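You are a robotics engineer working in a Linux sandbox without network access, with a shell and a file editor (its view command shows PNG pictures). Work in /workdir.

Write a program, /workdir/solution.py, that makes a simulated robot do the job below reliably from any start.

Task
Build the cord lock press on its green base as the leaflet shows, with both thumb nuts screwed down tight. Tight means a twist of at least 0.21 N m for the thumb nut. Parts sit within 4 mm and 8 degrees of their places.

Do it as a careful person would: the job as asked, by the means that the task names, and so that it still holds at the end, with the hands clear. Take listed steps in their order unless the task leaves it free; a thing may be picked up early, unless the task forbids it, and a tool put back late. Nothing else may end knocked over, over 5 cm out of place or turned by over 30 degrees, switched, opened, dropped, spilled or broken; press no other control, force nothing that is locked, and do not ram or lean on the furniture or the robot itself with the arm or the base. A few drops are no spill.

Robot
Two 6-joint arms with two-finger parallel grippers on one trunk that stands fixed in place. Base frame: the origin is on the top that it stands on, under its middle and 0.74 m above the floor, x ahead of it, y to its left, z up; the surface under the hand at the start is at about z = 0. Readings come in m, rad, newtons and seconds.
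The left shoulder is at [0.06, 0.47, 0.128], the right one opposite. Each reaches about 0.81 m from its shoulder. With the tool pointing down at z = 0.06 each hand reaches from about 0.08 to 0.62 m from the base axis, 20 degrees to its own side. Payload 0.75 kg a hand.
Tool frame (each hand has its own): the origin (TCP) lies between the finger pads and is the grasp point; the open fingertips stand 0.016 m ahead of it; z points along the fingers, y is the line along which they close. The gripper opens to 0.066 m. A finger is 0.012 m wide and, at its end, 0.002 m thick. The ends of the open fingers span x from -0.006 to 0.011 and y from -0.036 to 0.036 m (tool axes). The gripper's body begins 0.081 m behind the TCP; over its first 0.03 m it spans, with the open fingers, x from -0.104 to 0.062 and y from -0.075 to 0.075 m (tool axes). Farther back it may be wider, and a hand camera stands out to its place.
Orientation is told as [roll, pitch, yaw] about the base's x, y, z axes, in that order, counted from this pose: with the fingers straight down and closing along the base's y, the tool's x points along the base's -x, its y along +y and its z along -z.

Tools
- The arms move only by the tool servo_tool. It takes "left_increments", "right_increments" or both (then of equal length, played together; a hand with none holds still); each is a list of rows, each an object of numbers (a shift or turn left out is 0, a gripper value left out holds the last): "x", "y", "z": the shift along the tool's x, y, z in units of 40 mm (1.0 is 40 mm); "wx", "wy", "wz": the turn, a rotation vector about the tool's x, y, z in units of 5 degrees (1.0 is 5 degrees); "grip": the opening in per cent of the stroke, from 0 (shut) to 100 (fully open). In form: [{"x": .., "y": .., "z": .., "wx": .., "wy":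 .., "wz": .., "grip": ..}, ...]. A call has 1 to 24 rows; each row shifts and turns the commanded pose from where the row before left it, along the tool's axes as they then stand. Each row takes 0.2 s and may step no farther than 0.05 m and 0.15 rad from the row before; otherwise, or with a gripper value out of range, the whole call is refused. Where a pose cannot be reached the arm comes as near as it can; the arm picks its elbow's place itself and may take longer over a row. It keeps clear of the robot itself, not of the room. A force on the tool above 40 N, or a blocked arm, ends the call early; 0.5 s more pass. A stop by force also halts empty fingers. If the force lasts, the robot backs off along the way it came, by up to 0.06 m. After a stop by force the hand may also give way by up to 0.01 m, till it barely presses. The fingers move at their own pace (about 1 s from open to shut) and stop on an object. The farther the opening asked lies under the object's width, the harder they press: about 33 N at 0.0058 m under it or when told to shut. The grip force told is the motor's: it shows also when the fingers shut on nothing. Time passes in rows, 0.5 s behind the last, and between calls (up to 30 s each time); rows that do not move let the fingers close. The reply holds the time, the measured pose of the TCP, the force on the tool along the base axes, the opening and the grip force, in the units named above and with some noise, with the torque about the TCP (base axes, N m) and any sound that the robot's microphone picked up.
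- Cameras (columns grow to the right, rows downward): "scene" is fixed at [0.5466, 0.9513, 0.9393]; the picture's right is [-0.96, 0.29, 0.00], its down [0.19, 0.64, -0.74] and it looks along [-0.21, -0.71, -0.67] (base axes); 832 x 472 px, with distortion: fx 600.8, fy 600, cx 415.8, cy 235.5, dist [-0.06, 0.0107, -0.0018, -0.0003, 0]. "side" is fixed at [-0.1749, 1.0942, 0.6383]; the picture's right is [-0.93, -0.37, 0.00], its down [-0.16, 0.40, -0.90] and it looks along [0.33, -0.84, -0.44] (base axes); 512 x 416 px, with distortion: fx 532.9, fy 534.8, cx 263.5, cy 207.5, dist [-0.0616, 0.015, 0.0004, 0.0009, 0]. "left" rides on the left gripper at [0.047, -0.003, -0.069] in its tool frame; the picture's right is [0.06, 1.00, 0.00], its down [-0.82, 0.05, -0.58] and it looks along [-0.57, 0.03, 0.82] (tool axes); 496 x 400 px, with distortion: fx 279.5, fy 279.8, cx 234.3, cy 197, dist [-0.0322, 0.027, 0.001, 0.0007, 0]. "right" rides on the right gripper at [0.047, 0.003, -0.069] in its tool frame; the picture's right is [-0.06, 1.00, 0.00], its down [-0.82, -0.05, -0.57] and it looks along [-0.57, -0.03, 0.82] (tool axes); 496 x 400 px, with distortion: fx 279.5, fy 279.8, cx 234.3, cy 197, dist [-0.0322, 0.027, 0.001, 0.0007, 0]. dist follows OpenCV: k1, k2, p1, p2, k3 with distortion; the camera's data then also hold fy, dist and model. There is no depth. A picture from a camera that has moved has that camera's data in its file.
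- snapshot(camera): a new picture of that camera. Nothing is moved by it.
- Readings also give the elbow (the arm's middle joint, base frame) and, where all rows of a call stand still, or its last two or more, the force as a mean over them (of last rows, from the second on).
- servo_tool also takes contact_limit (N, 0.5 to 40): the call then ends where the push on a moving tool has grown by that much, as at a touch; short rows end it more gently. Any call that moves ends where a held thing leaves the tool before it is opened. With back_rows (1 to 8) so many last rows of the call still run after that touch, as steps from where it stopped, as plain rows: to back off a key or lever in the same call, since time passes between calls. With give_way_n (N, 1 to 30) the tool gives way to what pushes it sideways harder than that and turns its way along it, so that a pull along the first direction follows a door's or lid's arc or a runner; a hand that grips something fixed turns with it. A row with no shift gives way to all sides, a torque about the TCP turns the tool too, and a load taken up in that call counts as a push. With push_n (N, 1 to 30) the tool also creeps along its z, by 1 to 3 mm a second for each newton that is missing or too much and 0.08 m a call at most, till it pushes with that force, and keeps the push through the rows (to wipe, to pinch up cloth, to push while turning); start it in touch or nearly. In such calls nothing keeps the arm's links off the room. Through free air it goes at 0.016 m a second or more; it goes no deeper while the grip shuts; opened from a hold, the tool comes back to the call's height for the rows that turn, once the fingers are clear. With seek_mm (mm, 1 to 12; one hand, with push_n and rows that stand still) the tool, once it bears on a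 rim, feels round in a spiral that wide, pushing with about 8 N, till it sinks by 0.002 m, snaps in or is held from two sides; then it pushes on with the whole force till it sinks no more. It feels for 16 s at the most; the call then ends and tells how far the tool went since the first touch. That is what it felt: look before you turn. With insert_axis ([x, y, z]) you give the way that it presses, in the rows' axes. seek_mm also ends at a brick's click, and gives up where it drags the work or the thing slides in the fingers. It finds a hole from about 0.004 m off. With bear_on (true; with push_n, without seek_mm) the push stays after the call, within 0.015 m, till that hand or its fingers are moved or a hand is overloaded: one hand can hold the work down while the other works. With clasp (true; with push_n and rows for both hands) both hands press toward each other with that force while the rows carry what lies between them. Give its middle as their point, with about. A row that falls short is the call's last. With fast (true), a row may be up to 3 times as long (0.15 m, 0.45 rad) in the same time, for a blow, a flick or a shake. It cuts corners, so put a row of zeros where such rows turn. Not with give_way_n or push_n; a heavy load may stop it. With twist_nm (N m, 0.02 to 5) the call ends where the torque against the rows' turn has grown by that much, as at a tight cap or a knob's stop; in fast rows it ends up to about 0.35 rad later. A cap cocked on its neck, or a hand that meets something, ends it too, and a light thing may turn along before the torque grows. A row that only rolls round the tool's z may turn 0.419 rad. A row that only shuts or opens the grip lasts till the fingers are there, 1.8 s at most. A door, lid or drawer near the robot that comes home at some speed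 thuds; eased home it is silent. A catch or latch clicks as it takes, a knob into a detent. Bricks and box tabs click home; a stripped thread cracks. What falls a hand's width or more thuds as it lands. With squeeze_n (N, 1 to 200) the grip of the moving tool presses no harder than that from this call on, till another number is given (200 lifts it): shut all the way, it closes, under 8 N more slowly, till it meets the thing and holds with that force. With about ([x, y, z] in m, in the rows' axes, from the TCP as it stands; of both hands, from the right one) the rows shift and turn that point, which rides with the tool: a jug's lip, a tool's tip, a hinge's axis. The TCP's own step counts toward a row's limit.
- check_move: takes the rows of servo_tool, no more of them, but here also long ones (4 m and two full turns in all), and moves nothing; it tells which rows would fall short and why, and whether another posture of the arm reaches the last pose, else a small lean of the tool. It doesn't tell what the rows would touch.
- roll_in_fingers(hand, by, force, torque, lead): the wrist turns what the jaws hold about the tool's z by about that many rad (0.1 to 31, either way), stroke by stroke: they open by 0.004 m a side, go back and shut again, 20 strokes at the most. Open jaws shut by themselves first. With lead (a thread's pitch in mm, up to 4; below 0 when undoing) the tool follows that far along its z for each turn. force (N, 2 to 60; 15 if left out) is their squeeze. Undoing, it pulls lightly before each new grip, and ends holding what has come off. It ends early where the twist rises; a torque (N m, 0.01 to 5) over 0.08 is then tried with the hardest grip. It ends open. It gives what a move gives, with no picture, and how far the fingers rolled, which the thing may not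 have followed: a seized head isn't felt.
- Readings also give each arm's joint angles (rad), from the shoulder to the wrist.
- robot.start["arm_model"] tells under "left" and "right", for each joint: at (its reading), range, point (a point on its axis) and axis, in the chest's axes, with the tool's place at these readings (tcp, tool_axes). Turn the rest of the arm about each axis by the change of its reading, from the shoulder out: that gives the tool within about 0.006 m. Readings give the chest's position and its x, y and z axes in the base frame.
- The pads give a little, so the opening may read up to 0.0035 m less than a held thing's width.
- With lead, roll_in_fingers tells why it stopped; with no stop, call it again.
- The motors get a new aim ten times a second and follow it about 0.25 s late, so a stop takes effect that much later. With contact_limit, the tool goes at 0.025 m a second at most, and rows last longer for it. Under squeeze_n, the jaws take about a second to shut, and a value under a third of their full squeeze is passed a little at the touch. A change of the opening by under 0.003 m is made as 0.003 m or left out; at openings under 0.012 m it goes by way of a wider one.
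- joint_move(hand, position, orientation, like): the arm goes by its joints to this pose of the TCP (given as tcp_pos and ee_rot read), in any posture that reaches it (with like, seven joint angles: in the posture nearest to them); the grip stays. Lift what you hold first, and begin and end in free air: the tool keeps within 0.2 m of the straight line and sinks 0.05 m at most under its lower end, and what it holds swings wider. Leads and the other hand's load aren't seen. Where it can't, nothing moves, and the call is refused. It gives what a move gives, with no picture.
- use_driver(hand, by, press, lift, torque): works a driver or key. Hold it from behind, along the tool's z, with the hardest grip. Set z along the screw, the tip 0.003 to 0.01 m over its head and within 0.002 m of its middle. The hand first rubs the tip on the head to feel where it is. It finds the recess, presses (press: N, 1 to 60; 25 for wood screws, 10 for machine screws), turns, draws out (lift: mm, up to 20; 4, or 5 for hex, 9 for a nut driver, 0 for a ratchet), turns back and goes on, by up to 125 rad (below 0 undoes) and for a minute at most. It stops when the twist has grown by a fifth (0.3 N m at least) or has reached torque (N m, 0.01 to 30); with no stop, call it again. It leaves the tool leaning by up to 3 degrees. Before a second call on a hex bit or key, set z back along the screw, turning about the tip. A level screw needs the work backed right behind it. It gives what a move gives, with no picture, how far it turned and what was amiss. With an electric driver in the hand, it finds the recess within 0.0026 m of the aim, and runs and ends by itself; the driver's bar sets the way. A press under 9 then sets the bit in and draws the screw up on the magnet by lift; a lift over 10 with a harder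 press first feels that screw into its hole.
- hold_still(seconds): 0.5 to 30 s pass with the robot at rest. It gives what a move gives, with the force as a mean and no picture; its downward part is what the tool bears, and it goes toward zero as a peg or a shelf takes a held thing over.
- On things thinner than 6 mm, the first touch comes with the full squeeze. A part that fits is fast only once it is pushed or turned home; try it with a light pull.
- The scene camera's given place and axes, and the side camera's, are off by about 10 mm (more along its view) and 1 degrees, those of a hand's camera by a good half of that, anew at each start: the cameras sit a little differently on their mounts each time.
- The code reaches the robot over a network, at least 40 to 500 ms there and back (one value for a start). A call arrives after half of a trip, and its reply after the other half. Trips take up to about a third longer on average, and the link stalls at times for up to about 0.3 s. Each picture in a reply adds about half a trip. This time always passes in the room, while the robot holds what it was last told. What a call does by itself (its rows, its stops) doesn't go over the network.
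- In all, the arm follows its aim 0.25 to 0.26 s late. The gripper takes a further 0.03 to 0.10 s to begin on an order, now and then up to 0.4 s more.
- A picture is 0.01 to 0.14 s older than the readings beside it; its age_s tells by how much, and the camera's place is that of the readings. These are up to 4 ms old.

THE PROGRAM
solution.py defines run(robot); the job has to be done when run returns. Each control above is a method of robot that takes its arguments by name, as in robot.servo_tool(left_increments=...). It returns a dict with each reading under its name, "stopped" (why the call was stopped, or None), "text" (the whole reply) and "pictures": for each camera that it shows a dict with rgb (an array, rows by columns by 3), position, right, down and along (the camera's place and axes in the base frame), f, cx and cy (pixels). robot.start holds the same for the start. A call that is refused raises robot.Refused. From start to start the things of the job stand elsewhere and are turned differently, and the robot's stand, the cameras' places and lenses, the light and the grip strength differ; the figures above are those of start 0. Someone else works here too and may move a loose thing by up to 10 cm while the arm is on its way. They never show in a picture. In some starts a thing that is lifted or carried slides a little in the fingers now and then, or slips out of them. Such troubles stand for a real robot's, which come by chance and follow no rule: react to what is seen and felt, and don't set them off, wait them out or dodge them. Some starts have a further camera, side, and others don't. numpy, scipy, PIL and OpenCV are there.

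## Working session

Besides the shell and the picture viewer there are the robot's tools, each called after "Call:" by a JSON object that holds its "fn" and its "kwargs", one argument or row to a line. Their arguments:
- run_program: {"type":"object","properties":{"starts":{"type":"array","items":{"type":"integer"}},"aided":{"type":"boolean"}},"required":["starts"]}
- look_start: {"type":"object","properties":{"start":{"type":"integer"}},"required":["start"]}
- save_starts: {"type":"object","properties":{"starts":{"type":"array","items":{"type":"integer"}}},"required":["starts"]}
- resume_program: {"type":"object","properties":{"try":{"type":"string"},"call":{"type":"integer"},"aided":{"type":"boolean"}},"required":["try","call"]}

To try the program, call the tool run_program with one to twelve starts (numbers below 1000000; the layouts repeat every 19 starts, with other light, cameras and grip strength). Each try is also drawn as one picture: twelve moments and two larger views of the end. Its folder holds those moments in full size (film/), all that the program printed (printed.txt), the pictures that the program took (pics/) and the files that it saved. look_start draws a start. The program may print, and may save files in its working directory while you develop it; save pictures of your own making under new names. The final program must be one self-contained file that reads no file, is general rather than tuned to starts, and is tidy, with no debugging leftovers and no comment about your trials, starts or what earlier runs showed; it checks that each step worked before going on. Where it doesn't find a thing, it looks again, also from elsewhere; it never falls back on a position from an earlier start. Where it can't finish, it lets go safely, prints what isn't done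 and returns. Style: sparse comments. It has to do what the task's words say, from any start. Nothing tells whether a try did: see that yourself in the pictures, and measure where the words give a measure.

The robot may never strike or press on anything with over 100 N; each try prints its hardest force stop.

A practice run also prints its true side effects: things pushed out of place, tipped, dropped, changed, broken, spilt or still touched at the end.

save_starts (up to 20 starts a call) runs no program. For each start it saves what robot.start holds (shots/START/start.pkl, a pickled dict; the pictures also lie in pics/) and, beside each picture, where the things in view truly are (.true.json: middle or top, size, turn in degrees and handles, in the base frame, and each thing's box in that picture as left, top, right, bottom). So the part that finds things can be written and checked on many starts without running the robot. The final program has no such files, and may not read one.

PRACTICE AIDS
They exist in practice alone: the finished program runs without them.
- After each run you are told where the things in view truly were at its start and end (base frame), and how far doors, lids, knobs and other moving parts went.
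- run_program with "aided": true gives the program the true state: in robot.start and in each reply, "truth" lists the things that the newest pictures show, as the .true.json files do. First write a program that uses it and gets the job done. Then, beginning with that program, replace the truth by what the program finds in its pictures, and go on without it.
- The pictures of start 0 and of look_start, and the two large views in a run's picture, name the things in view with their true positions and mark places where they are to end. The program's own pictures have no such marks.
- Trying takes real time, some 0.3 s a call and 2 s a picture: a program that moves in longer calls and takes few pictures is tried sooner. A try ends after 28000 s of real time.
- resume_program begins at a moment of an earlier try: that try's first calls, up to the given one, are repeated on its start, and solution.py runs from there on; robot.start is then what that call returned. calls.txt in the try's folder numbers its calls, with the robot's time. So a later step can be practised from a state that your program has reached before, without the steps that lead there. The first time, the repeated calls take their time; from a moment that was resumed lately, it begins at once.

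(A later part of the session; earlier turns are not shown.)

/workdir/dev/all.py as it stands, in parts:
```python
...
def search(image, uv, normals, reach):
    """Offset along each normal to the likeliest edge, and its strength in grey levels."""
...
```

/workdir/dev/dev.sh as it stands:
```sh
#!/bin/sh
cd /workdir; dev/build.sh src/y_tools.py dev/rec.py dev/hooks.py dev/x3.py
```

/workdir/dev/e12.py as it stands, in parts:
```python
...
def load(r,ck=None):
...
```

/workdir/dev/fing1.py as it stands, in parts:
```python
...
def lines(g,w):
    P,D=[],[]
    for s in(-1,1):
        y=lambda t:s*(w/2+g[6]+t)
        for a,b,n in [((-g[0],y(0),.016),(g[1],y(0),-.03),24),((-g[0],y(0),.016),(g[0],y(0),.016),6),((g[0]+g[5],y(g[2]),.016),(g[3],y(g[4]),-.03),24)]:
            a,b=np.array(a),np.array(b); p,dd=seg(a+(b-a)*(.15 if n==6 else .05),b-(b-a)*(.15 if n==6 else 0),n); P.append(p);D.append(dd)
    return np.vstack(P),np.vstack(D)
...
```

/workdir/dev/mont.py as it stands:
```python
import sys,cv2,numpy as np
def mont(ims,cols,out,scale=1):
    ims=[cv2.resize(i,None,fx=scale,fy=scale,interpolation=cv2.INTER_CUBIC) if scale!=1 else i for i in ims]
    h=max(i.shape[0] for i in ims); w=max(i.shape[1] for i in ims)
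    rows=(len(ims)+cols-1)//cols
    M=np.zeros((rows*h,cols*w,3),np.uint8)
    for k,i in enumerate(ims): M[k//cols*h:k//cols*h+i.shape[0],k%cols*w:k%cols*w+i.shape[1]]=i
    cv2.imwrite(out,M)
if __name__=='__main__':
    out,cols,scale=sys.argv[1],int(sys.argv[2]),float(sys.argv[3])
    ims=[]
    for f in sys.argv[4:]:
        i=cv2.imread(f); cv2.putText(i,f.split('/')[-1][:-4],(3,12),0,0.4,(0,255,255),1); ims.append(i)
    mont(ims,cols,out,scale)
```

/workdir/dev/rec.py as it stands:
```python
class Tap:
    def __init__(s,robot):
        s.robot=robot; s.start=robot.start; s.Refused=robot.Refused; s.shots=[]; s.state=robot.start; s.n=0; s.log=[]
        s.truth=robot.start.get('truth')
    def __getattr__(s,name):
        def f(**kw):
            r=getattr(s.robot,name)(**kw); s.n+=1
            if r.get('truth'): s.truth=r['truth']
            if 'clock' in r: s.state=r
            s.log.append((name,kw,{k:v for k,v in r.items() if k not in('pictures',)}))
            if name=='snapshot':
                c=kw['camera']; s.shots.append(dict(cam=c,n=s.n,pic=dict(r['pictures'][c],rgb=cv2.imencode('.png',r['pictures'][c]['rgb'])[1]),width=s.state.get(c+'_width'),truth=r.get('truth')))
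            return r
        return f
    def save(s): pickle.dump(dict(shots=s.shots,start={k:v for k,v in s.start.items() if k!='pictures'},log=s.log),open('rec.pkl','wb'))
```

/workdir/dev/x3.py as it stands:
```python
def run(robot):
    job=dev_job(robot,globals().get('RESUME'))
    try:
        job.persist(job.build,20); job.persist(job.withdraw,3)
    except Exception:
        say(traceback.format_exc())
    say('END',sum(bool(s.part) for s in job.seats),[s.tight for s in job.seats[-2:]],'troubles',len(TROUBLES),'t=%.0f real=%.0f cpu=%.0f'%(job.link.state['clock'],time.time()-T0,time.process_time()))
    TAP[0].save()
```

```bash
cd /workdir; cat /tmp/a.txt; dev/dev.sh; wc -l solution.py; cp -r src dev/src_v3; cat dev/sum.sh; cat dev/nuts.py
```

```text
0 l0 l20 l20 l30 l30 l0 l20 l0 r0d3 l0d3 r0d3 r30 r0 [r0:1.1>U] l0 18s
3 r0 r20 r20 l30 r30 r0 l10 l20 r0d3 r10d3 r10d3 [r0:0.3>U] r0 r0 r0 11s
2223 solution.py
#!/bin/sh
# sum.sh run-number
for d in /workdir/runs/$1_*; do echo "== $(basename $d)"; grep -h 'TROUBLE\|survey.*\(FALSE\|UNFOUND\)\|END\|Error\|spot' $d/log.txt | cut -c1-${2:-210}; done
import sys,re
for r in sys.argv[1:]:
    print('==',r); out=''; tw=[]
    for l in open(f'/workdir/runs/{r}/log.txt'):
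        w=l.split()
        if len(w)<2: continue
        if w[1]=='twist': tw.append(f'{float(w[2])*100:.0f}'); op=w[3]; continue
        if tw: out+=f' tw[{" ".join(tw)}|{float(op)*1e3:.1f}]'; tw=[]
        if w[1]=='stroke': out+=f' s{float(w[2]):.1f}/{float(w[3])*100:.0f}/f{float(w[4])*100:.0f}'
        if w[1]=='stop': out+=' LEFT' if 'left the tool' in l else ' stop'
        if w[1]=='route' and out.strip(): print(out[-330:]); out=''
        if w[1]=='TROUBLE' and 'nut' in l: out+=' TROUBLE'
        if w[1]=='look' and w[2].startswith('nut') and 'hand' not in l:
            m=re.search(r'\] T\[(.*?)\] (\S+)',l); z=re.search(r'([\d.]+) *\] T',l)
            if m and float(m[1].split(',')[2])>.1: out+=f' {w[0] if not out else ""}z{float(z[1]):.1f}@{float(m[2]):.0f}'
```

Call:
{"fn": "run_program", "kwargs": {
  "starts": [34,35,36,37,38,39],
  "aided": true
}}

```text
start 34: the program ran to its end; ended at 1317 s after 878 calls; force stops 0; side effects: none; picture: runs/022_start34/film.png
truly, at the start (base frame, m): press base middle [0.348, 0.001, 0.067], turned -94.0 degrees; press nest middle [0.151, 0.122, 0.013], turned -99.0 degrees; brass punch middle [0.162, -0.004, 0.019], turned 172.0 degrees; press nest middle [0.17, 0.045, 0.013], turned -30.0 degrees; brass punch middle [0.243, 0.0, 0.019], turned 176.0 degrees; press nest middle [0.362, 0.153, 0.013], turned 103.0 degrees; brass punch middle [0.478, -0.311, 0.019], turned -148.0 degrees; stop collar middle [0.439, 0.076, 0.01], turned -85.0 degrees; return spring middle [0.49, 0.192, 0.023], turned -77.0 degrees; stop collar middle [0.313, 0.239, 0.01], turned -50.0 degrees; return spring middle [0.267, 0.223, 0.023], turned 10.0 degrees; punch plate middle [0.238, -0.309, 0.006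], turned 130.0 degrees; palm bar middle [0.497, -0.045, 0.007], turned -89.0 degrees; thumb nut middle [0.215, -0.052, 0.007], turned 166.0 degrees; thumb nut middle [0.422, -0.132, 0.007], turned 136.0 degrees; punch holder middle [0.31, -0.17, 0.012], turned 0.0 degrees
truly, at the end (base frame, m): press base middle [0.348, 0.001, 0.067], turned -94.0 degrees; press nest middle [0.346, -0.036, 0.028], turned 2.0 degrees; brass punch middle [0.349, 0.001, 0.089], turned -85.0 degrees; press nest middle [0.348, 0.0, 0.028], turned 115.0 degrees; brass punch middle [0.351, 0.036, 0.089], turned -101.0 degrees; press nest middle [0.351, 0.036, 0.028], turned -126.0 degrees; brass punch middle [0.346, -0.035, 0.089], turned 59.0 degrees; stop collar middle [0.343, -0.071, 0.032], turned -137.0 degrees; return spring middle [0.342, -0.072, 0.064], turned -85.0 degrees; stop collar middle [0.353, 0.072, 0.032], turned 18.0 degrees; return spring middle [0.353, 0.074, 0.064], turned 97.0 degrees; punch plate middle [0.348, 0.0, 0.092], turned 86.0 degrees; palm bar middle [0.348, 0.0, 0.115], turned -94.0 degrees; thumb nut middle [0.353, 0.073, 0.129], turned 143.0 degrees; thumb nut middle [0.344, -0.071, 0.129], turned -83.0 degrees; large housing middle [0.245, 0.405, 0.018], turned -106.0 degrees
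Setback: the collar does not sit in its place.

start 35: the program ran to its end; ended at 1380 s after 865 calls; force stops 0; side effects: none; picture: runs/022_start35/film.png
truly, at the start (base frame, m): press base middle [0.331, 0.032, 0.067], turned -97.0 degrees; press nest middle [0.166, 0.295, 0.013], turned 144.0 degrees; brass punch middle [0.406, -0.108, 0.019], turned 173.0 degrees; press nest middle [0.112, -0.112, 0.013], turned -32.0 degrees; brass punch middle [0.172, -0.042, 0.019], turned 170.0 degrees; press nest middle [0.279, 0.338, 0.013], turned -12.0 degrees; brass punch middle [0.301, -0.231, 0.019], turned 161.0 degrees; stop collar middle [0.439, 0.198, 0.01], turned -110.0 degrees; return spring middle [0.227, 0.066, 0.023], turned -95.0 degrees; stop collar middle [0.404, 0.279, 0.01], turned -55.0 degrees; return spring middle [0.365, -0.114, 0.023], turned 26.0 degrees; punch plate middle [0.158, 0.165, 0.006], turned 38.0 degrees; palm bar middle [0.443, 0.038, 0.007], turned -88.0 degrees; thumb nut middle [0.406, -0.186, 0.007], turned -20.0 degrees; thumb nut middle [0.244, -0.197, 0.007], turned -120.0 degrees; punch holder middle [0.26, -0.12, 0.012], turned 0.0 degrees
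truly, at the end (base frame, m): press base middle [0.331, 0.031, 0.067], turned -97.0 degrees; press nest middle [0.335, 0.067, 0.028], turned 16.0 degrees; brass punch middle [0.325, -0.005, 0.089], turned 91.0 degrees; press nest middle [0.326, -0.004, 0.028], turned 5.0 degrees; brass punch middle [0.334, 0.067, 0.089], turned -153.0 degrees; press nest middle [0.33, 0.031, 0.028], turned -154.0 degrees; brass punch middle [0.33, 0.031, 0.089], turned 46.0 degrees; stop collar middle [0.322, -0.04, 0.032], turned 153.0 degrees; return spring middle [0.341, 0.103, 0.064], turned -15.0 degrees; stop collar middle [0.34, 0.103, 0.032], turned -78.0 degrees; return spring middle [0.321, -0.041, 0.064], turned 123.0 degrees; punch plate middle [0.33, 0.031, 0.092], turned 83.0 degrees; palm bar middle [0.331, 0.031, 0.115], turned -97.0 degrees; thumb nut middle [0.322, -0.04, 0.129], turned -37.0 degrees; thumb nut middle [0.34, 0.103, 0.128], turned -81.0 degrees; large housing middle [0.22, 0.385, 0.018], turned -82.0 degrees

start 36: the program ran to its end; ended at 1341 s after 877 calls; force stops 0; side effects: none; picture: runs/022_start36/film.png
truly, at the start (base frame, m): press base middle [0.289, -0.071, 0.067], turned -91.0 degrees; press nest middle [0.129, 0.171, 0.013], turned -80.0 degrees; brass punch middle [0.1, -0.244, 0.019], turned -157.0 degrees; press nest middle [0.087, 0.056, 0.013], turned 130.0 degrees; brass punch middle [0.356, 0.059, 0.019], turned -31.0 degrees; press nest middle [0.404, -0.132, 0.013], turned 163.0 degrees; brass punch middle [0.472, -0.302, 0.019], turned 33.0 degrees; stop collar middle [0.295, 0.105, 0.01], turned 143.0 degrees; return spring middle [0.312, 0.213, 0.023], turned -6.0 degrees; stop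 collar middle [0.143, -0.02, 0.01], turned 144.0 degrees; return spring middle [0.137, 0.031, 0.023], turned 96.0 degrees; punch plate middle [0.201, -0.076, 0.006], turned -91.0 degrees; palm bar middle [0.312, -0.372, 0.007], turned 102.0 degrees; thumb nut middle [0.383, -0.276, 0.007], turned 73.0 degrees; thumb nut middle [0.141, -0.107, 0.007], turned -3.0 degrees; punch holder middle [0.26, -0.22, 0.012], turned 0.0 degrees
truly, at the end (base frame, m): press base middle [0.304, -0.084, 0.067], turned -86.0 degrees; press nest middle [0.307, -0.119, 0.028], turned 29.0 degrees; brass punch middle [0.301, -0.048, 0.089], turned 71.0 degrees; press nest middle [0.301, -0.048, 0.028], turned 59.0 degrees; brass punch middle [0.305, -0.083, 0.089], turned -174.0 degrees; press nest middle [0.304, -0.083, 0.028], turned -133.0 degrees; brass punch middle [0.307, -0.119, 0.089], turned -91.0 degrees; stop collar middle [0.299, -0.013, 0.032], turned 72.0 degrees; return spring middle [0.299, -0.01, 0.064], turned 87.0 degrees; stop collar middle [0.31, -0.155, 0.032], turned 89.0 degrees; return spring middle [0.309, -0.157, 0.064], turned -109.0 degrees; punch plate middle [0.304, -0.084, 0.092], turned 94.0 degrees; palm bar middle [0.303, -0.084, 0.115], turned -86.0 degrees; thumb nut middle [0.309, -0.156, 0.128], turned -36.0 degrees; thumb nut middle [0.299, -0.012, 0.129], turned 0.0 degrees; large housing middle [0.21, 0.44, 0.018], turned -85.0 degrees
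Setback: the nut is not between the fingers.

start 37: the program ran to its end; ended at 1138 s after 820 calls; force stops 0; side effects: none; picture: runs/022_start37/film.png
truly, at the start (base frame, m): press base middle [0.3, -0.17, 0.067], turned -90.0 degrees; press nest middle [0.431, 0.079, 0.013], turned 178.0 degrees; brass punch middle [0.243, -0.388, 0.019], turned -84.0 degrees; press nest middle [0.314, 0.035, 0.013], turned -163.0 degrees; brass punch middle [0.195, -0.059, 0.019], turned -126.0 degrees; press nest middle [0.151, 0.124, 0.013], turned 142.0 degrees; brass punch middle [0.265, -0.014, 0.019], turned 83.0 degrees; stop collar middle [0.144, -0.028, 0.01], turned 71.0 degrees; return spring middle [0.414, 0.018, 0.023], turned 84.0 degrees; stop collar middle [0.349, 0.139, 0.01], turned 152.0 degrees; return spring middle [0.216, -0.121, 0.023], turned 113.0 degrees; punch plate middle [0.127, -0.187, 0.006], turned 117.0 degrees; palm bar middle [0.404, -0.134, 0.007], turned -78.0 degrees; thumb nut middle [0.444, -0.414, 0.007], turned -56.0 degrees; thumb nut middle [0.329, -0.42, 0.007], turned 145.0 degrees; large plunger middle [0.44, 0.193, 0.023], turned -90.0 degrees
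truly, at the end (base frame, m): press base middle [0.299, -0.17, 0.067], turned -90.0 degrees; press nest middle [0.299, -0.134, 0.028], turned -168.0 degrees; brass punch middle [0.299, -0.17, 0.089], turned -143.0 degrees; press nest middle [0.299, -0.169, 0.028], turned -28.0 degrees; brass punch middle [0.299, -0.206, 0.089], turned 143.0 degrees; press nest middle [0.299, -0.206, 0.028], turned 37.0 degrees; brass punch middle [0.299, -0.133, 0.089], turned 26.0 degrees; stop collar middle [0.299, -0.242, 0.032], turned 27.0 degrees; return spring middle [0.299, -0.097, 0.064], turned -67.0 degrees; stop collar middle [0.299, -0.098, 0.032], turned 48.0 degrees; return spring middle [0.299, -0.243, 0.064], turned -126.0 degrees; punch plate middle [0.299, -0.17, 0.092], turned 90.0 degrees; palm bar middle [0.299, -0.17, 0.115], turned -90.0 degrees; thumb nut middle [0.298, -0.098, 0.128], turned -96.0 degrees; thumb nut middle [0.3, -0.242, 0.129], turned 89.0 degrees; large housing middle [0.21, 0.34, 0.018], turned -85.0 degrees

start 38: the program ran to its end; ended at 1384 s after 915 calls; force stops 0; side effects: none; picture: runs/022_start38/film.png
truly, at the start (base frame, m): press base middle [0.314, 0.015, 0.067], turned 82.0 degrees; press nest middle [0.29, 0.317, 0.013], turned 5.0 degrees; brass punch middle [0.397, -0.107, 0.019], turned -34.0 degrees; press nest middle [0.205, 0.026, 0.013], turned 68.0 degrees; brass punch middle [0.078, -0.098, 0.019], turned 150.0 degrees; press nest middle [0.407, 0.315, 0.013], turned -178.0 degrees; brass punch middle [0.522, -0.236, 0.019], turned -180.0 degrees; stop collar middle [0.392, 0.2, 0.01], turned 31.0 degrees; return spring middle [0.291, 0.146, 0.023], turned -51.0 degrees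; stop collar middle [0.215, 0.231, 0.01], turned 116.0 degrees; return spring middle [0.322, 0.23, 0.023], turned 3.0 degrees; punch plate middle [0.151, 0.105, 0.006], turned 179.0 degrees; palm bar middle [0.414, 0.059, 0.007], turned -87.0 degrees; thumb nut middle [0.269, -0.138, 0.007], turned -151.0 degrees; thumb nut middle [0.332, -0.223, 0.007], turned -16.0 degrees; press leaflet middle [0.563, 0.089, 0.133], turned -92.0 degrees
truly, at the end (base frame, m): press base middle [0.314, 0.015, 0.067], turned 82.0 degrees; press nest middle [0.319, 0.05, 0.028], turned -123.0 degrees; brass punch middle [0.309, -0.02, 0.089], turned -144.0 degrees; press nest middle [0.314, 0.015, 0.028], turned -164.0 degrees; brass punch middle [0.318, 0.051, 0.089], turned 38.0 degrees; press nest middle [0.31, -0.021, 0.028], turned 39.0 degrees; brass punch middle [0.314, 0.016, 0.089], turned 125.0 degrees; stop collar middle [0.324, 0.086, 0.032], turned -140.0 degrees; return spring middle [0.303, -0.056, 0.064], turned 15.0 degrees; stop collar middle [0.304, -0.056, 0.032], turned 113.0 degrees; return spring middle [0.324, 0.088, 0.064], turned 85.0 degrees; punch plate middle [0.314, 0.016, 0.092], turned 82.0 degrees; palm bar middle [0.314, 0.014, 0.115], turned 82.0 degrees; thumb nut middle [0.324, 0.086, 0.128], turned -143.0 degrees; thumb nut middle [0.304, -0.056, 0.129], turned -158.0 degrees; large housing middle [0.22, 0.385, 0.018], turned -82.0 degrees
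Setback: the collar is not between the fingers.

start 39: the program ran to its end; ended at 1448 s after 858 calls; force stops 0; side effects: none; picture: runs/022_start39/film.png
truly, at the start (base frame, m): press base middle [0.331, -0.028, 0.067], turned -98.0 degrees; press nest middle [0.219, 0.263, 0.013], turned 17.0 degrees; brass punch middle [0.457, -0.217, 0.019], turned -144.0 degrees; press nest middle [0.41, 0.232, 0.013], turned 16.0 degrees; brass punch middle [0.397, -0.327, 0.019], turned 95.0 degrees; press nest middle [0.426, 0.33, 0.013], turned -10.0 degrees; brass punch middle [0.188, 0.1, 0.019], turned -157.0 degrees; stop collar middle [0.095, 0.11, 0.01], turned -167.0 degrees; return spring middle [0.383, 0.144, 0.023], turned -113.0 degrees; stop collar middle [0.311, 0.121, 0.01], turned -175.0 degrees; return spring middle [0.164, 0.032, 0.023], turned 121.0 degrees; punch plate middle [0.234, 0.002, 0.006], turned -89.0 degrees; palm bar middle [0.447, -0.035, 0.007], turned -91.0 degrees; thumb nut middle [0.404, -0.228, 0.007], turned 99.0 degrees; thumb nut middle [0.302, -0.257, 0.007], turned -100.0 degrees; punch holder middle [0.31, -0.17, 0.012], turned 0.0 degrees
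truly, at the end (base frame, m): press base middle [0.331, -0.028, 0.067], turned -97.0 degrees; press nest middle [0.33, -0.028, 0.028], turned -124.0 degrees; brass punch middle [0.327, -0.064, 0.089], turned -3.0 degrees; press nest middle [0.326, -0.063, 0.028], turned 112.0 degrees; brass punch middle [0.332, -0.028, 0.089], turned 73.0 degrees; press nest middle [0.335, 0.008, 0.028], turned 75.0 degrees; brass punch middle [0.335, 0.007, 0.089], turned 125.0 degrees; stop collar middle [0.34, 0.044, 0.032], turned -143.0 degrees; return spring middle [0.339, 0.045, 0.064], turned -43.0 degrees; stop collar middle [0.322, -0.099, 0.032], turned -107.0 degrees; return spring middle [0.321, -0.1, 0.064], turned 1.0 degrees; punch plate middle [0.331, -0.028, 0.092], turned -97.0 degrees; palm bar middle [0.331, -0.027, 0.115], turned -98.0 degrees; thumb nut middle [0.321, -0.099, 0.128], turned -131.0 degrees; thumb nut middle [0.34, 0.044, 0.129], turned 16.0 degrees; large housing middle [0.245, 0.405, 0.018], turned -106.0 degrees
```

```bash
cd /workdir; dev/sum.sh 022 160; python dev/nuts.py 022_start34 022_start35 022_start36 022_start37 022_start38 022_start39
```

```text
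== 022_start34
[229] TROUBLE the collar does not sit in its place
[878] END 14 [np.True_, np.True_] troubles 1 t=1317 real=2489 cpu=165
== 022_start35
[461] spot [0.34 0.23] 0
[610] spot [ 0.14 -0.07] 0
[865] END 14 [np.True_, np.True_] troubles 0 t=1380 real=2527 cpu=160
== 022_start36
[699] TROUBLE the nut is not between the fingers
[877] END 14 [np.True_, np.True_] troubles 1 t=1341 real=2579 cpu=163
== 022_start37
[820] END 14 [np.True_, np.True_] troubles 0 t=1138 real=2322 cpu=140
== 022_start38
[150] TROUBLE the collar is not between the fingers
[659] spot [ 0.19 -0.02] 0
[915] END 14 [np.True_, np.True_] troubles 1 t=1384 real=2571 cpu=207
== 022_start39
[615] spot [ 0.19 -0.07] 0
[858] END 14 [np.True_, np.True_] troubles 0 t=1448 real=2571 cpu=158
== 022_start34
 s4.8/10/f11 s4.8/8/f1 s4.8/7/f2 s4.8/12/f5 s4.8/6/f5 s4.8/8/f5
 s4.8/12/f10 s4.8/13/f10 s4.8/8/f5 s4.8/6/f7 s4.8/9/f8 s4.8/13/f4
 s4.8/9/f7 s4.8/17/f7 stop s1.0/-21/f4
 s4.8/13/f7 stop s1.0/-25/f6 tw[30 32 26 31 34 32 38 39 42|25.9]
 stop s0.1/-28/f8 tw[16 14 30 34 38 42|25.6]
 tw[43|26.6]
== 022_start35
 s4.8/12/f2 s4.8/10/f8 s4.8/11/f5 s4.8/8/f7 s4.8/8/f7 s4.8/11/f3
 s4.8/7/f5 s4.8/9/f4 s4.8/11/f0 s4.8/7/f6 s4.8/7/f5 s4.8/8/f7
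 s4.8/10/f8 s4.8/9/f6 stop s1.5/-27/f1
 s4.8/12/f6 stop s0.6/-22/f5 tw[28 34 37 39 39 41 44|25.9]
 stop s0.2/-33/f9 tw[12 13 7 25 32 38 38 38 43|25.9]
 tw[27 20 17 13 13 29 36 46|25.9]
== 022_start36
 s4.8/14/f2 s4.8/5/f9 s4.8/11/f3 s4.8/7/f8 s4.8/8/f10 s4.8/12/f7
 s4.8/11/f4 s4.8/16/f8 s4.8/7/f4 s4.8/8/f6 s4.8/11/f7 s4.8/10/f5
 s4.8/11/f9 s4.8/10/f2 LEFT s4.8/-9/f6 TROUBLE
 stop s0.1/-28/f35
 s4.8/14/f7 stop s2.0/-13/f6 tw[31 30 28 30 30 32 34 39 30 38 35 39 36 37 42|26.0]
 stop s0.1/-34/f7 tw[30 44|26.0]
 tw[18 35 38 45|26.0]
== 022_start37
 s4.8/8/f11 s4.8/13/f8 s4.8/8/f1 s4.8/10/f7 s4.8/12/f4
 s4.8/13/f8 s4.8/11/f10 s4.8/12/f7 s4.8/9/f8 s4.8/13/f5 s4.8/12/f7
 s4.8/13/f9 s4.8/11/f7 stop s4.7/-18/f8
 s4.8/12/f11 s4.8/27/f5 tw[25 28 21 29 29 24 27 31 29 25 28 30 32 30 31 32|27.0] tw[32 37 36 37 38 39 43|26.6]
 stop s0.0/-25/f5 tw[45|25.9]
 tw[21 22 19 34 38 39 42|25.9]
== 022_start38
 s4.8/8/f2 s4.8/10/f6 s4.8/6/f5 s4.8/8/f5 s4.8/8/f7 s4.8/7/f4
 s4.8/11/f5 s4.8/10/f7 s4.8/10/f4 s4.8/13/f6 s4.8/13/f8
 s4.8/7/f7 s4.8/9/f6 stop s4.7/-12/f4
 s4.8/12/f7 stop s3.1/-16/f7 tw[36 29 29 27 25 18 15 12 7 20 39 46|26.2]
 stop s0.0/-31/f8 tw[31 38 37 43|26.0]
 tw[32 33 27 26 26 24 24 17 11 16 25 28 37 36|26.2]
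== 022_start39
 s4.8/9/f9 s4.8/9/f7 s4.8/9/f7 s4.8/8/f6 s4.8/12/f8 s4.8/14/f7
 s4.8/9/f3 s4.8/12/f11 s4.8/7/f4 s4.8/9/f8 s4.8/8/f2 s4.8/6/f5
 s4.8/9/f1 stop s4.4/-7/f5
 s4.8/10/f4 stop s3.2/-22/f4 tw[56|25.9]
 stop s0.8/-18/f5 tw[8 20 28 33 36 37 36 36 38 41|25.7]
 tw[60|26.0]
```

```bash
cd /workdir; cat > dev/nuts.py <<'E'
import sys,re
for r in sys.argv[1:]:
    print('==',r); out=''; tw=[]; lines=[]
    for l in open(f'/workdir/runs/{r}/log.txt'):
        w=l.split()
        if len(w)<2: continue
        if w[1]=='twist': tw.append(f'{float(w[2])*100:.0f}'); op=w[3]; continue
        if tw: out+=f' tw[{" ".join(tw)}|{float(op)*1e3:.1f}]'; tw=[]
        if w[1]=='stroke': out+=f' s{float(w[2]):.1f}/{float(w[3])*100:.0f}'
        if w[1]=='backed': out+=' back'
        if w[1]=='stop': out+=' LEFT' if 'left the tool' in l else ' stop'
        if w[1]=='route' and out.strip(): lines.append(out[-260:]); out=''
        if w[1]=='TROUBLE' and 'nut' in l: out+=' TROUBLE'
        if w[1]=='look' and 'hand' not in l:
            m=re.search(r'nut=\S+ \[ *(\S+) +(\S+) +([\d.]+) *\] T\[(.*?)\] (\S+)',l)
            if m and float(m[4].split(',')[2])>.1: out+=f' {w[0] if not out else ""}z{float(m[3]):.1f}@{float(m[5]):.0f}'
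    print(*(lines+[out])[-4:],sep='\n')
E
python dev/nuts.py 022_start34 022_start35 022_start36 022_start37 022_start38 022_start39
```

```text
== 022_start34
 [782]z123.4@-84 z123.2@-84 s4.8/13 z122.2@1 stop s1.0/-25 z122.0@-57 tw[30 32 26 31 34 32 38 39 42|25.9]
 [827]z121.1@154 z120.8@154 stop s0.1/-28 z121.3@150 tw[16 14 30 34 38 42|25.6]
 [857]z122.1@-81 z121.9@-81 tw[43|26.6]

== 022_start35
 [752]z123.3@-75 z123.1@-75 s4.8/12 z122.0@11 stop s0.6/-22 z121.9@-20 tw[28 34 37 39 39 41 44|25.9]
 [799]z119.7@-71 z119.3@-71 stop s0.2/-33 z119.9@-72 tw[12 13 7 25 32 38 38 38 43|25.9]
 [838]z122.0@-36 z121.9@-36 tw[27 20 17 13 13 29 36 46|25.9]

== 022_start36
 [776]z123.4@34 z123.1@34 s4.8/14 z122.1@127 stop s2.0/-13 z121.8@10 tw[31 30 28 30 30 32 34 39 30 38 35 39 36 37 42|26.0]
 [823]z120.5@1 z121.0@1 stop s0.1/-34 z121.1@1 tw[30 44|26.0]
 [855]z121.8@-32 z121.6@-32 tw[18 35 38 45|26.0]

== 022_start37
 [697]z124.4@-22 z123.2@-22 s4.8/12 z121.8@64 s4.8/27 z120.8@158 tw[25 28 21 29 29 24 27 31 29 25 28 30 32 30 31 32|27.0] z121.1@115 tw[32 37 36 37 38 39 43|26.6]
 [765]z120.8@-96 z120.6@-96 stop s0.0/-25 z120.1@-96 tw[45|25.9]
 [794]z121.4@96 z121.2@96 tw[21 22 19 34 38 39 42|25.9]

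== 022_start38
 [797]z123.4@-75 z123.2@-75 s4.8/12 z121.9@11 stop s3.1/-16 z121.4@-155 tw[36 29 29 27 25 18 15 12 7 20 39 46|26.2]
 [848]z120.9@-135 z121.2@-135 stop s0.0/-31 z121.0@-137 tw[31 38 37 43|26.0]
 [882]z121.5@-157 z121.5@-157 tw[32 33 27 26 26 24 24 17 11 16 25 28 37 36|26.2]

== 022_start39
 [758]z123.2@-48 z123.1@-48 s4.8/10 z122.2@36 stop s3.2/-22 z121.1@-130 tw[56|25.9]
 [799]z121.1@81 z120.8@81 stop s0.8/-18 z120.3@37 tw[8 20 28 33 36 37 36 36 38 41|25.7]
 [838]z121.2@-131 z121.3@-131 tw[60|26.0]
```

```bash
cd /workdir; sed -i 's/\[-4:\]/[-5:-3]/' dev/nuts.py; python dev/nuts.py 022_start34 022_start35 022_start36 022_start37 022_start38 022_start39;  sed -i 's/\[-5:-3\]/[-5:]/' dev/nuts.py; grep -n -B14 -A3 'TROUBLE' runs/022_start36/log.txt | cut -c1-260
```

```text
== 022_start34
 [741]z123.1@-42 z123.1@-42 s4.8/9 z121.9@43 s4.8/17 z120.9@133 stop s1.0/-21 z121.1@77 back
 [782]z123.4@-84 z123.2@-84 s4.8/13 z122.2@1 stop s1.0/-25 z122.0@-57 tw[30 32 26 31 34 32 38 39 42|25.9]
== 022_start35
 [709]z122.9@124 z122.9@124 s4.8/10 z121.5@-152 s4.8/9 z120.5@-65 stop s1.5/-27 z119.8@-145 back
 [752]z123.3@-75 z123.1@-75 s4.8/12 z122.0@11 stop s0.6/-22 z121.9@-20 tw[28 34 37 39 39 41 44|25.9]
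== 022_start36
 [746]z121.7@-74 z121.3@-74 stop s0.1/-28 z121.0@-74 back
 [776]z123.4@34 z123.1@34 s4.8/14 z122.1@127 stop s2.0/-13 z121.8@10 tw[31 30 28 30 30 32 34 39 30 38 35 39 36 37 42|26.0]
== 022_start37
 [651]z123.8@-55 z123.4@-55 s4.8/13 z122.1@29 s4.8/11 z120.7@116 stop s4.7/-18 z120.6@-144 back
 [697]z124.4@-22 z123.2@-22 s4.8/12 z121.8@64 s4.8/27 z120.8@158 tw[25 28 21 29 29 24 27 31 29 25 28 30 32 30 31 32|27.0] z121.1@115 tw[32 37 36 37 38 39 43|26.6]
== 022_start38
 [749]z122.9@-155 z123.0@-155 s4.8/7 z122.0@-68 s4.8/9 z121.0@22 stop s4.7/-12 z121.1@150 back
 [797]z123.4@-75 z123.2@-75 s4.8/12 z121.9@11 stop s3.1/-16 z121.4@-155 tw[36 29 29 27 25 18 15 12 7 20 39 46|26.2]
== 022_start39
 [720]z122.7@162 z122.8@162 s4.8/9 z121.7@-113 stop s4.4/-7 z121.1@9 back
 [758]z123.2@-48 z123.1@-48 s4.8/10 z122.2@36 stop s3.2/-22 z121.1@-130 tw[56|25.9]
421-[660] route left 1 0.0
422-[662] look base=True [281.32 -71.46   0.31] -88.4 T[0.283, -0.071, 0.067] -88.0 0 nut=True [279.39   0.68 123.04] T[0.281, 0.001, 0.131] -75.0 0 missing: []
423-[665]   trim n=1 [0.55 1.2  3.29]
424-[670] look base=True [281.39 -72.     0.31] -88.2 T[0.283, -0.071, 0.067] -88.0 0 nut=True [279.27   0.4  123.41] T[0.281, 0.001, 0.131] -75.0 0 missing: []
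425-[671]   trim n=1 [0.55 0.7  4.35]
426-[675] stroke 4.8 0.1069 0.0903 0.1231
427-[678] look base=True [281.22 -71.9    0.31] -88.4 T[0.283, -0.071, 0.067] -88.0 0 nut=True [279.41   0.59 122.38] T[0.281, 0.001, 0.13] 14.0 0 missing: []
428-[682]   trim n=4 [0.26 0.69 2.12]
429-[687] stroke 4.8 0.1046 0.0225 0.1221
430-[690] look base=True [281.02 -71.42   0.31] -88.2 T[0.283, -0.071, 0.067] -88.0 0 nut=True [279.08   0.9  121.55] T[0.281, 0.001, 0.129] 98.0 0 missing: []
431-[692]   trim n=2 [0.86 1.95 6.18]
432-[696] stop stopped in row 24 (left hand): the held thing left the tool; the commanded pose is now the measured one
433-[696] stroke 4.7559 -0.0909 0.0622 0.1212
434-[699] look base=False [281.07 -71.31   0.31] -88.2 T[0.303, -0.083, 0.067] -85.0 0 nut=False [279.11   1.   120.63] T[0.297, -0.011, 0.128] -72.0 0 missing: ['base', 'nut', 'bar']
435:[699] TROUBLE the nut is not between the fingers
436-[702] route left 1 0.0
437-[704] route left 1 0.0
438-[706] route left 1 0.0
```

```bash
cd /workdir; grep -n -B12 -A3 'TROUBLE' runs/022_start34/log.txt | cut -c1-260;  grep -n -B8 -A3 'TROUBLE' runs/022_start38/log.txt | cut -c1-260; grep -h SEATED runs/022*/log.txt | awk '{print $3, $NF}' | sort | awk '{a[$1]=a[$1]" "$2} END{for(k in a) print k, a[k]}'; grep -c retry runs/022*/log.txt
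```

```text
142-[213]   at [-0.18 -0.26  0.1 ] F [0.0, 0.5, 3.7] lag [-5.7   8.37 10.53  5.03 -6.91 -2.4 ]
143-[214]   at [-0.25 -0.39  0.4 ] F [0.0, 0.4, 2.0] lag [ -5.47  10.83   7.98   0.67  -5.29 -10.22]
144-[215]   at [ 0.8   0.4  -0.26] F [-0.5, 0.9, 2.6] lag [ -4.12   6.29  14.9   -2.31 -11.77   3.05]
145-[216]   at [0.42 0.17 0.55] F [1.1, 2.8, 3.0] lag [-3.96  6.74 12.9   0.08 -6.47 -0.37]
146-[217]   at [0.55 0.57 2.13] F [1.3, 2.0, 3.6] lag [-3.75  9.73 14.32  0.5  -4.59 -0.17]
147-[218]   at [0.24 0.96 0.53] F [2.5, 3.5, 4.1] lag [ 3.09 10.01 13.76  0.36  1.84 -2.83]
148-[219]   at [0.12 0.34 1.85] F [4.8, 5.3, 3.6] lag [ 3.04 13.69 13.42  0.65  3.57  2.45]
149-[220]   at [0.64 0.29 0.29] F [3.2, 3.5, 3.0] lag [ 4.49 12.94 15.37 -2.49  3.93 11.29]
150-[221]   at [ 0.81  0.5  -0.08] F [2.8, 3.5, 3.4] lag [ 3.82  9.28 21.99  1.87 -3.3   5.57]
151-[222] look collar=True hand [ 4.83  0.07 20.91] axis [-27.86   0.48 -50.06] missing: ['drawing on the leaflet']
152-[229] look collar=True [353.55 -69.89  25.31] T[0.343, -0.071, 0.032] -137.0 0 base=True [356.57   1.81   0.34] -93.4 T[0.348, 0.001, 0.067] -94.0 0 missing: []
153-[229] SEATED collar [ 1.06 -0.7   2.97  6.01  7.61  0.  ] 0.36
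154:[229] TROUBLE the collar does not sit in its place
155-[232] route right 1 0.0
156-[233] route left 1 0.0
157-[235] route left 1 0.0
92-[143] look nest=True [310.29 -19.97  14.64] T[0.31, -0.021, 0.028] 39.0 0 base=True [314.99  16.18   0.18] -97.9 T[0.314, 0.015, 0.067] 82.0 0 missing: []
93-[143] SEATED nest [ 0.35  0.43  0.45 -2.89  3.03 -0.  ] 0.93
94-[143] CHECKPOINT t=223 real=513 mem=249
95-[143] pick left collar [0.22 0.23] 0 30 0.024
96-[143] route left 3 0.0037
97-[145] look collar=True [215.23 227.96   0.28] T[0.205, 0.194, 0.01] 118.0 0 missing: []
98-[147]   trim n=0 [ 0.61 -0.88  2.81]
99-[150] look collar=False [215.28 227.92   0.27] T[0.194, 0.158, 0.01] 120.0 0 missing: ['collar']
100:[150] TROUBLE the collar is not between the fingers
101-[156] route left 1 0.0
102-[158] route left 1 0.0
103-[160] route left 1 0.0
punch  0.81 0.85 0.88 0.89 0.9 0.91 0.93 0.94 0.95 0.95 0.96 0.96 0.97 0.97 0.99 1.0 None None
plate  0.74 0.77 0.79 0.8 0.81 0.82
nest  0.77 0.8 0.83 0.83 0.84 0.85 0.85 0.85 0.85 0.85 0.87 0.87 0.88 0.88 0.88 0.91 0.92 0.93
spring  1.0 1.0 1.0 1.0 1.0 1.0 1.0 1.0 1.0 1.0 1.0 1.0
collar  0.36 0.79 None None None None None None None None None None
bar  0.98 0.98 0.99 0.99 0.99 1.0
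runs/022_start34/log.txt:0
runs/022_start35/log.txt:0
runs/022_start36/log.txt:0
runs/022_start37/log.txt:0
runs/022_start38/log.txt:0
runs/022_start39/log.txt:0
```

```bash
cd /workdir; cat dev/calls.py; python dev/calls.py 022_start36 690 700 | cut -c1-250; python dev/mont.py /tmp/m.jpg 2 0.8 runs/022_start36/ov/0690.jpg runs/022_start36/ov/0699.jpg; grep -n "look base" runs/022_start36/log.txt | awk '{print $1, $8,$9,$10,$11,$12,$13}' | tail -42 | head -24
```

```text
import sys,pickle,numpy as np
np.set_printoptions(precision=1,suppress=True,linewidth=200)
run,a,b=sys.argv[1],int(sys.argv[2]),int(sys.argv[3])
d=pickle.load(open(f'/workdir/runs/{run}/rec.pkl','rb'))
for n,(name,kw,r) in enumerate(d['log'],1):
    if a<=n<=b:
        if name=='snapshot': print(n,'snap',[(t['name'][-4:],t['centre'],t['yaw']) for t in r.get('truth',[]) if t['name']=='press base']); continue
        s='left' if 'left_increments' in kw else 'right'; rows=kw[s+'_increments']
        tot=np.array([sum(x[k] for x in rows)*f for k,f in zip(('x','y','z','wx','wy','wz'),(40,40,40,5,5,5))])
        print(n,s[0],len(rows),tot,rows[0].get('grip') and round(rows[0]['grip']),'tcp',np.array(r[s+'_tcp_pos'])*1e3,'q',np.round(np.delete(r[s+'_joint angles'],2)*1e3).astype(int),'F',r[s+'_contact_force'],'w',r[s+'_width'],r['stopped'] or '')
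690 snap [('base', [0.283, -0.071, 0.067], -88.0)]
691 l 1 [ 0.1 -0.2  4.  -0.3  0.3 -0.8] None tcp [281.1  -1.9 142.9] q [1145  597  974  -31 1553 2405] F [3.3, -7.0, 2.5] w 0.0407 
692 l 1 [-2.2  2.  -0.  -0.6 -0.6  0.9] None tcp [280.    0.2 142.3] q [1145  597  977  -30 1564 2403] F [3.0, -6.6, 2.2] w 0.0407 
693 l 1 [ 0.9 -0.  -1.2  0.1  0.2  0.1] None tcp [279.4   1.2 142.2] q [1145  597  977  -30 1567 2403] F [-0.2, -1.5, -1.0] w 0.0407 
694 l 1 [0. 0. 0. 0. 0. 0.] 0.0 tcp [281.2   1.9 142. ] q [1141  597  977  -30 1567 2396] F [-0.6, 1.6, -0.7] w 0.0266 
695 l 24 [  0.    0.    0.    0.    0.  137.4] None tcp [282.   -3.7 141.8] q [1143  600  974  -26 1546    9] F [5.2, -15.8, -0.3] w 0.026 
696 l 24 [  0.    0.    0.    0.    0.  137.4] None tcp [291.4   0.5 143.4] q [ 1127   599   970   -37  1546 -2356] F [-1.1, 2.2, -0.7] w 0.0 stopped in row 24 (left hand): the held thing left the tool; the commanded pose is now the measured one
697 l 1 [0. 0. 0. 0. 0. 0.] 62 tcp [291.4   0.4 143.5] q [ 1127   599   970   -37  1546 -2351] F [-0.4, 1.6, -0.7] w 0.041 
698 l 9 [   0.    0.    0.    0.    0. -198.] None tcp [309.4  20.9 147.6] q [1087  586  977  -61 1588 1086] F [-2.6, 19.6, 5.2] w 0.037 
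699 snap [('base', [0.303, -0.083, 0.067], -85.0)]
700 l 1 [0. 0. 0. 0. 0. 0.] 71 tcp [311.5  22.4 147.7] q [1084  586  976  -61 1590 1100] F [-4.0, 21.1, 4.7] w 0.0426 
168:[227] T[0.289, -0.071, 0.067] -91.0 0 missing:
197:[271] T[0.289, -0.071, 0.067] -91.0 0 missing:
225:[309] T[0.289, -0.071, 0.067] -91.0 0 missing:
227:[311] T[0.289, -0.071, 0.067] -91.0 0 missing:
253:[348] T[0.289, -0.071, 0.067] -91.0 0 plate=True
277:[379] T[0.289, -0.071, 0.067] -91.0 0 plate=True
302:[420] T[0.289, -0.071, 0.067] -91.0 0 plate=True
327:[453] -91.3 T[0.289, -0.071, 0.067] -91.0 0
329:[455] -90.9 T[0.289, -0.071, 0.067] -91.0 0
354:[489] -91.0 T[0.289, -0.071, 0.067] -91.0 0
362:[505] T[0.289, -0.071, 0.067] -91.0 0 nut=True
365:[513] T[0.289, -0.071, 0.067] -91.0 0 nut=True
368:[520] T[0.289, -0.071, 0.067] -91.0 0 nut=True
371:[527] T[0.289, -0.071, 0.067] -91.0 0 nut=True
374:[538] T[0.289, -0.071, 0.067] -91.0 0 nut=True
377:[548] T[0.289, -0.071, 0.067] -91.0 0 nut=True
380:[557] T[0.289, -0.071, 0.067] -91.0 0 nut=True
392:[577] -90.9 T[0.289, -0.071, 0.067] -91.0 0
400:[594] T[0.289, -0.071, 0.067] -91.0 0 nut=True
403:[607] T[0.289, -0.071, 0.067] -91.0 0 nut=True
406:[614] T[0.283, -0.071, 0.067] -88.0 0 nut=True
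409:[623] T[0.283, -0.071, 0.067] -88.0 0 nut=True
412:[633] T[0.283, -0.071, 0.067] -88.0 0 nut=True
415:[647] T[0.283, -0.071, 0.067] -88.0 0 nut=True
```

View /tmp/m.jpg

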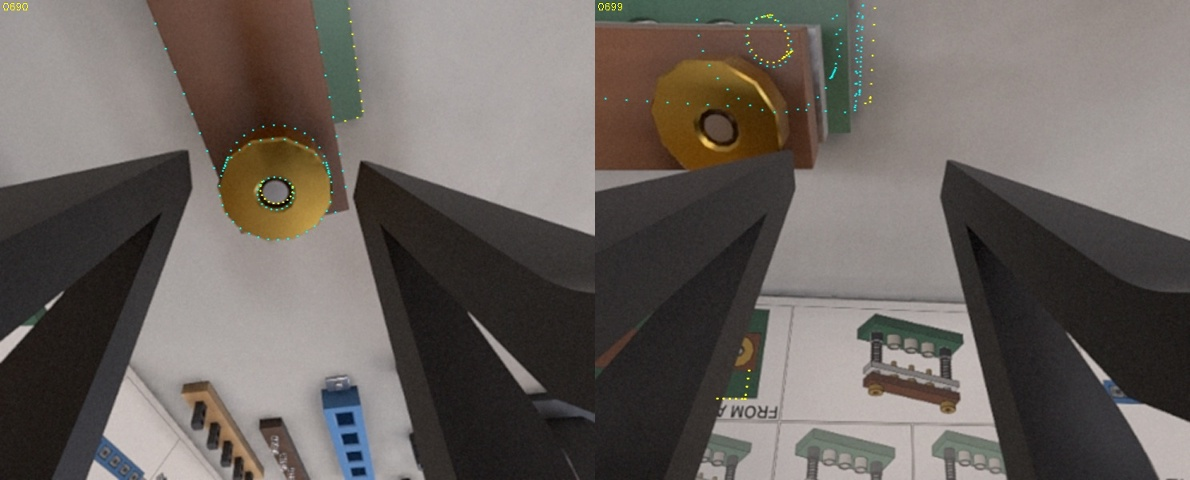

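```bash
cd /workdir; grep review runs/022*/log.txt | cut -c1-100; grep -B1 "SEATED collar" runs/022_start35/log.txt | cut -c1-150; python dev/mont.py /tmp/m.jpg 2 0.8 runs/022_start34/ov/0222.jpg runs/022_start34/ov/0229.jpg $(grep "SEATED collar" runs/022_start35/log.txt | sed 's/\[\([0-9]*\)\].*/\1/' | awk '{printf "runs/022_start35/ov/%04d.jpg ", $1}'); python - <<'E'
import pickle,glob,re,collections
c=collections.Counter()
for f in glob.glob('/workdir/runs/022*/rec.pkl'):
    d=pickle.load(open(f,'rb'))
    for name,kw,r in d['log']:
        for k in r:
            if 'sound' in k or 'hear' in k: c[(k,str(r[k])[:80])]+=1
print(c, list(r.keys()))
E
```

```text
runs/022_start34/log.txt:[274] review collar 0.9564 66.6405
runs/022_start34/log.txt:[274] review collar 0.9325 60.6542
runs/022_start36/log.txt:[743] review nut 0.9451 147.5411
runs/022_start36/log.txt:[743] review nut 0.8608 107.7155
runs/022_start38/log.txt:[197] review nest 0.9031 118.2345
runs/022_start38/log.txt:[197] review nest 0.8949 85.3516
runs/022_start38/log.txt:[197] review nest 0.8975 67.4081
runs/022_start38/log.txt:[197] review empty collar 0.267 -46.1047
runs/022_start38/log.txt:[197] review empty collar 0.2704 -60.632
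[189] look collar=None [336.35 102.81  22.15] T[0.339, 0.104, 0.032] -77.0 0 base=True [327.04  31.42   0.15] -97.4 T[0.331, 0.032, 0.067] -97.0 0 mis
[189] SEATED collar [0. 0. 0. 0. 0. 0.] None
--
[231] look collar=None [320.19 -39.26  22.14] T[0.323, -0.04, 0.032] 153.0 0 base=True [329.05  32.19   0.14] -97.1 T[0.331, 0.032, 0.067] -97.0 0 mis
[231] SEATED collar [0. 0. 0. 0. 0. 0.] None
Counter() ['stopped', 'text', 'clock', 'left_tcp_pos', 'left_ee_rot', 'left_contact_force', 'left_ft_torque', 'left_width', 'left_finger_force', 'left_joint angles', 'left_elbow', 'right_tcp_pos', 'right_ee_rot', 'right_contact_force', 'right_ft_torque', 'right_width', 'right_finger_force', 'right_joint angles', 'right_elbow', "right joints allow a turn about the tool's z of", 'chest position', 'chest axes', 'truth']
```

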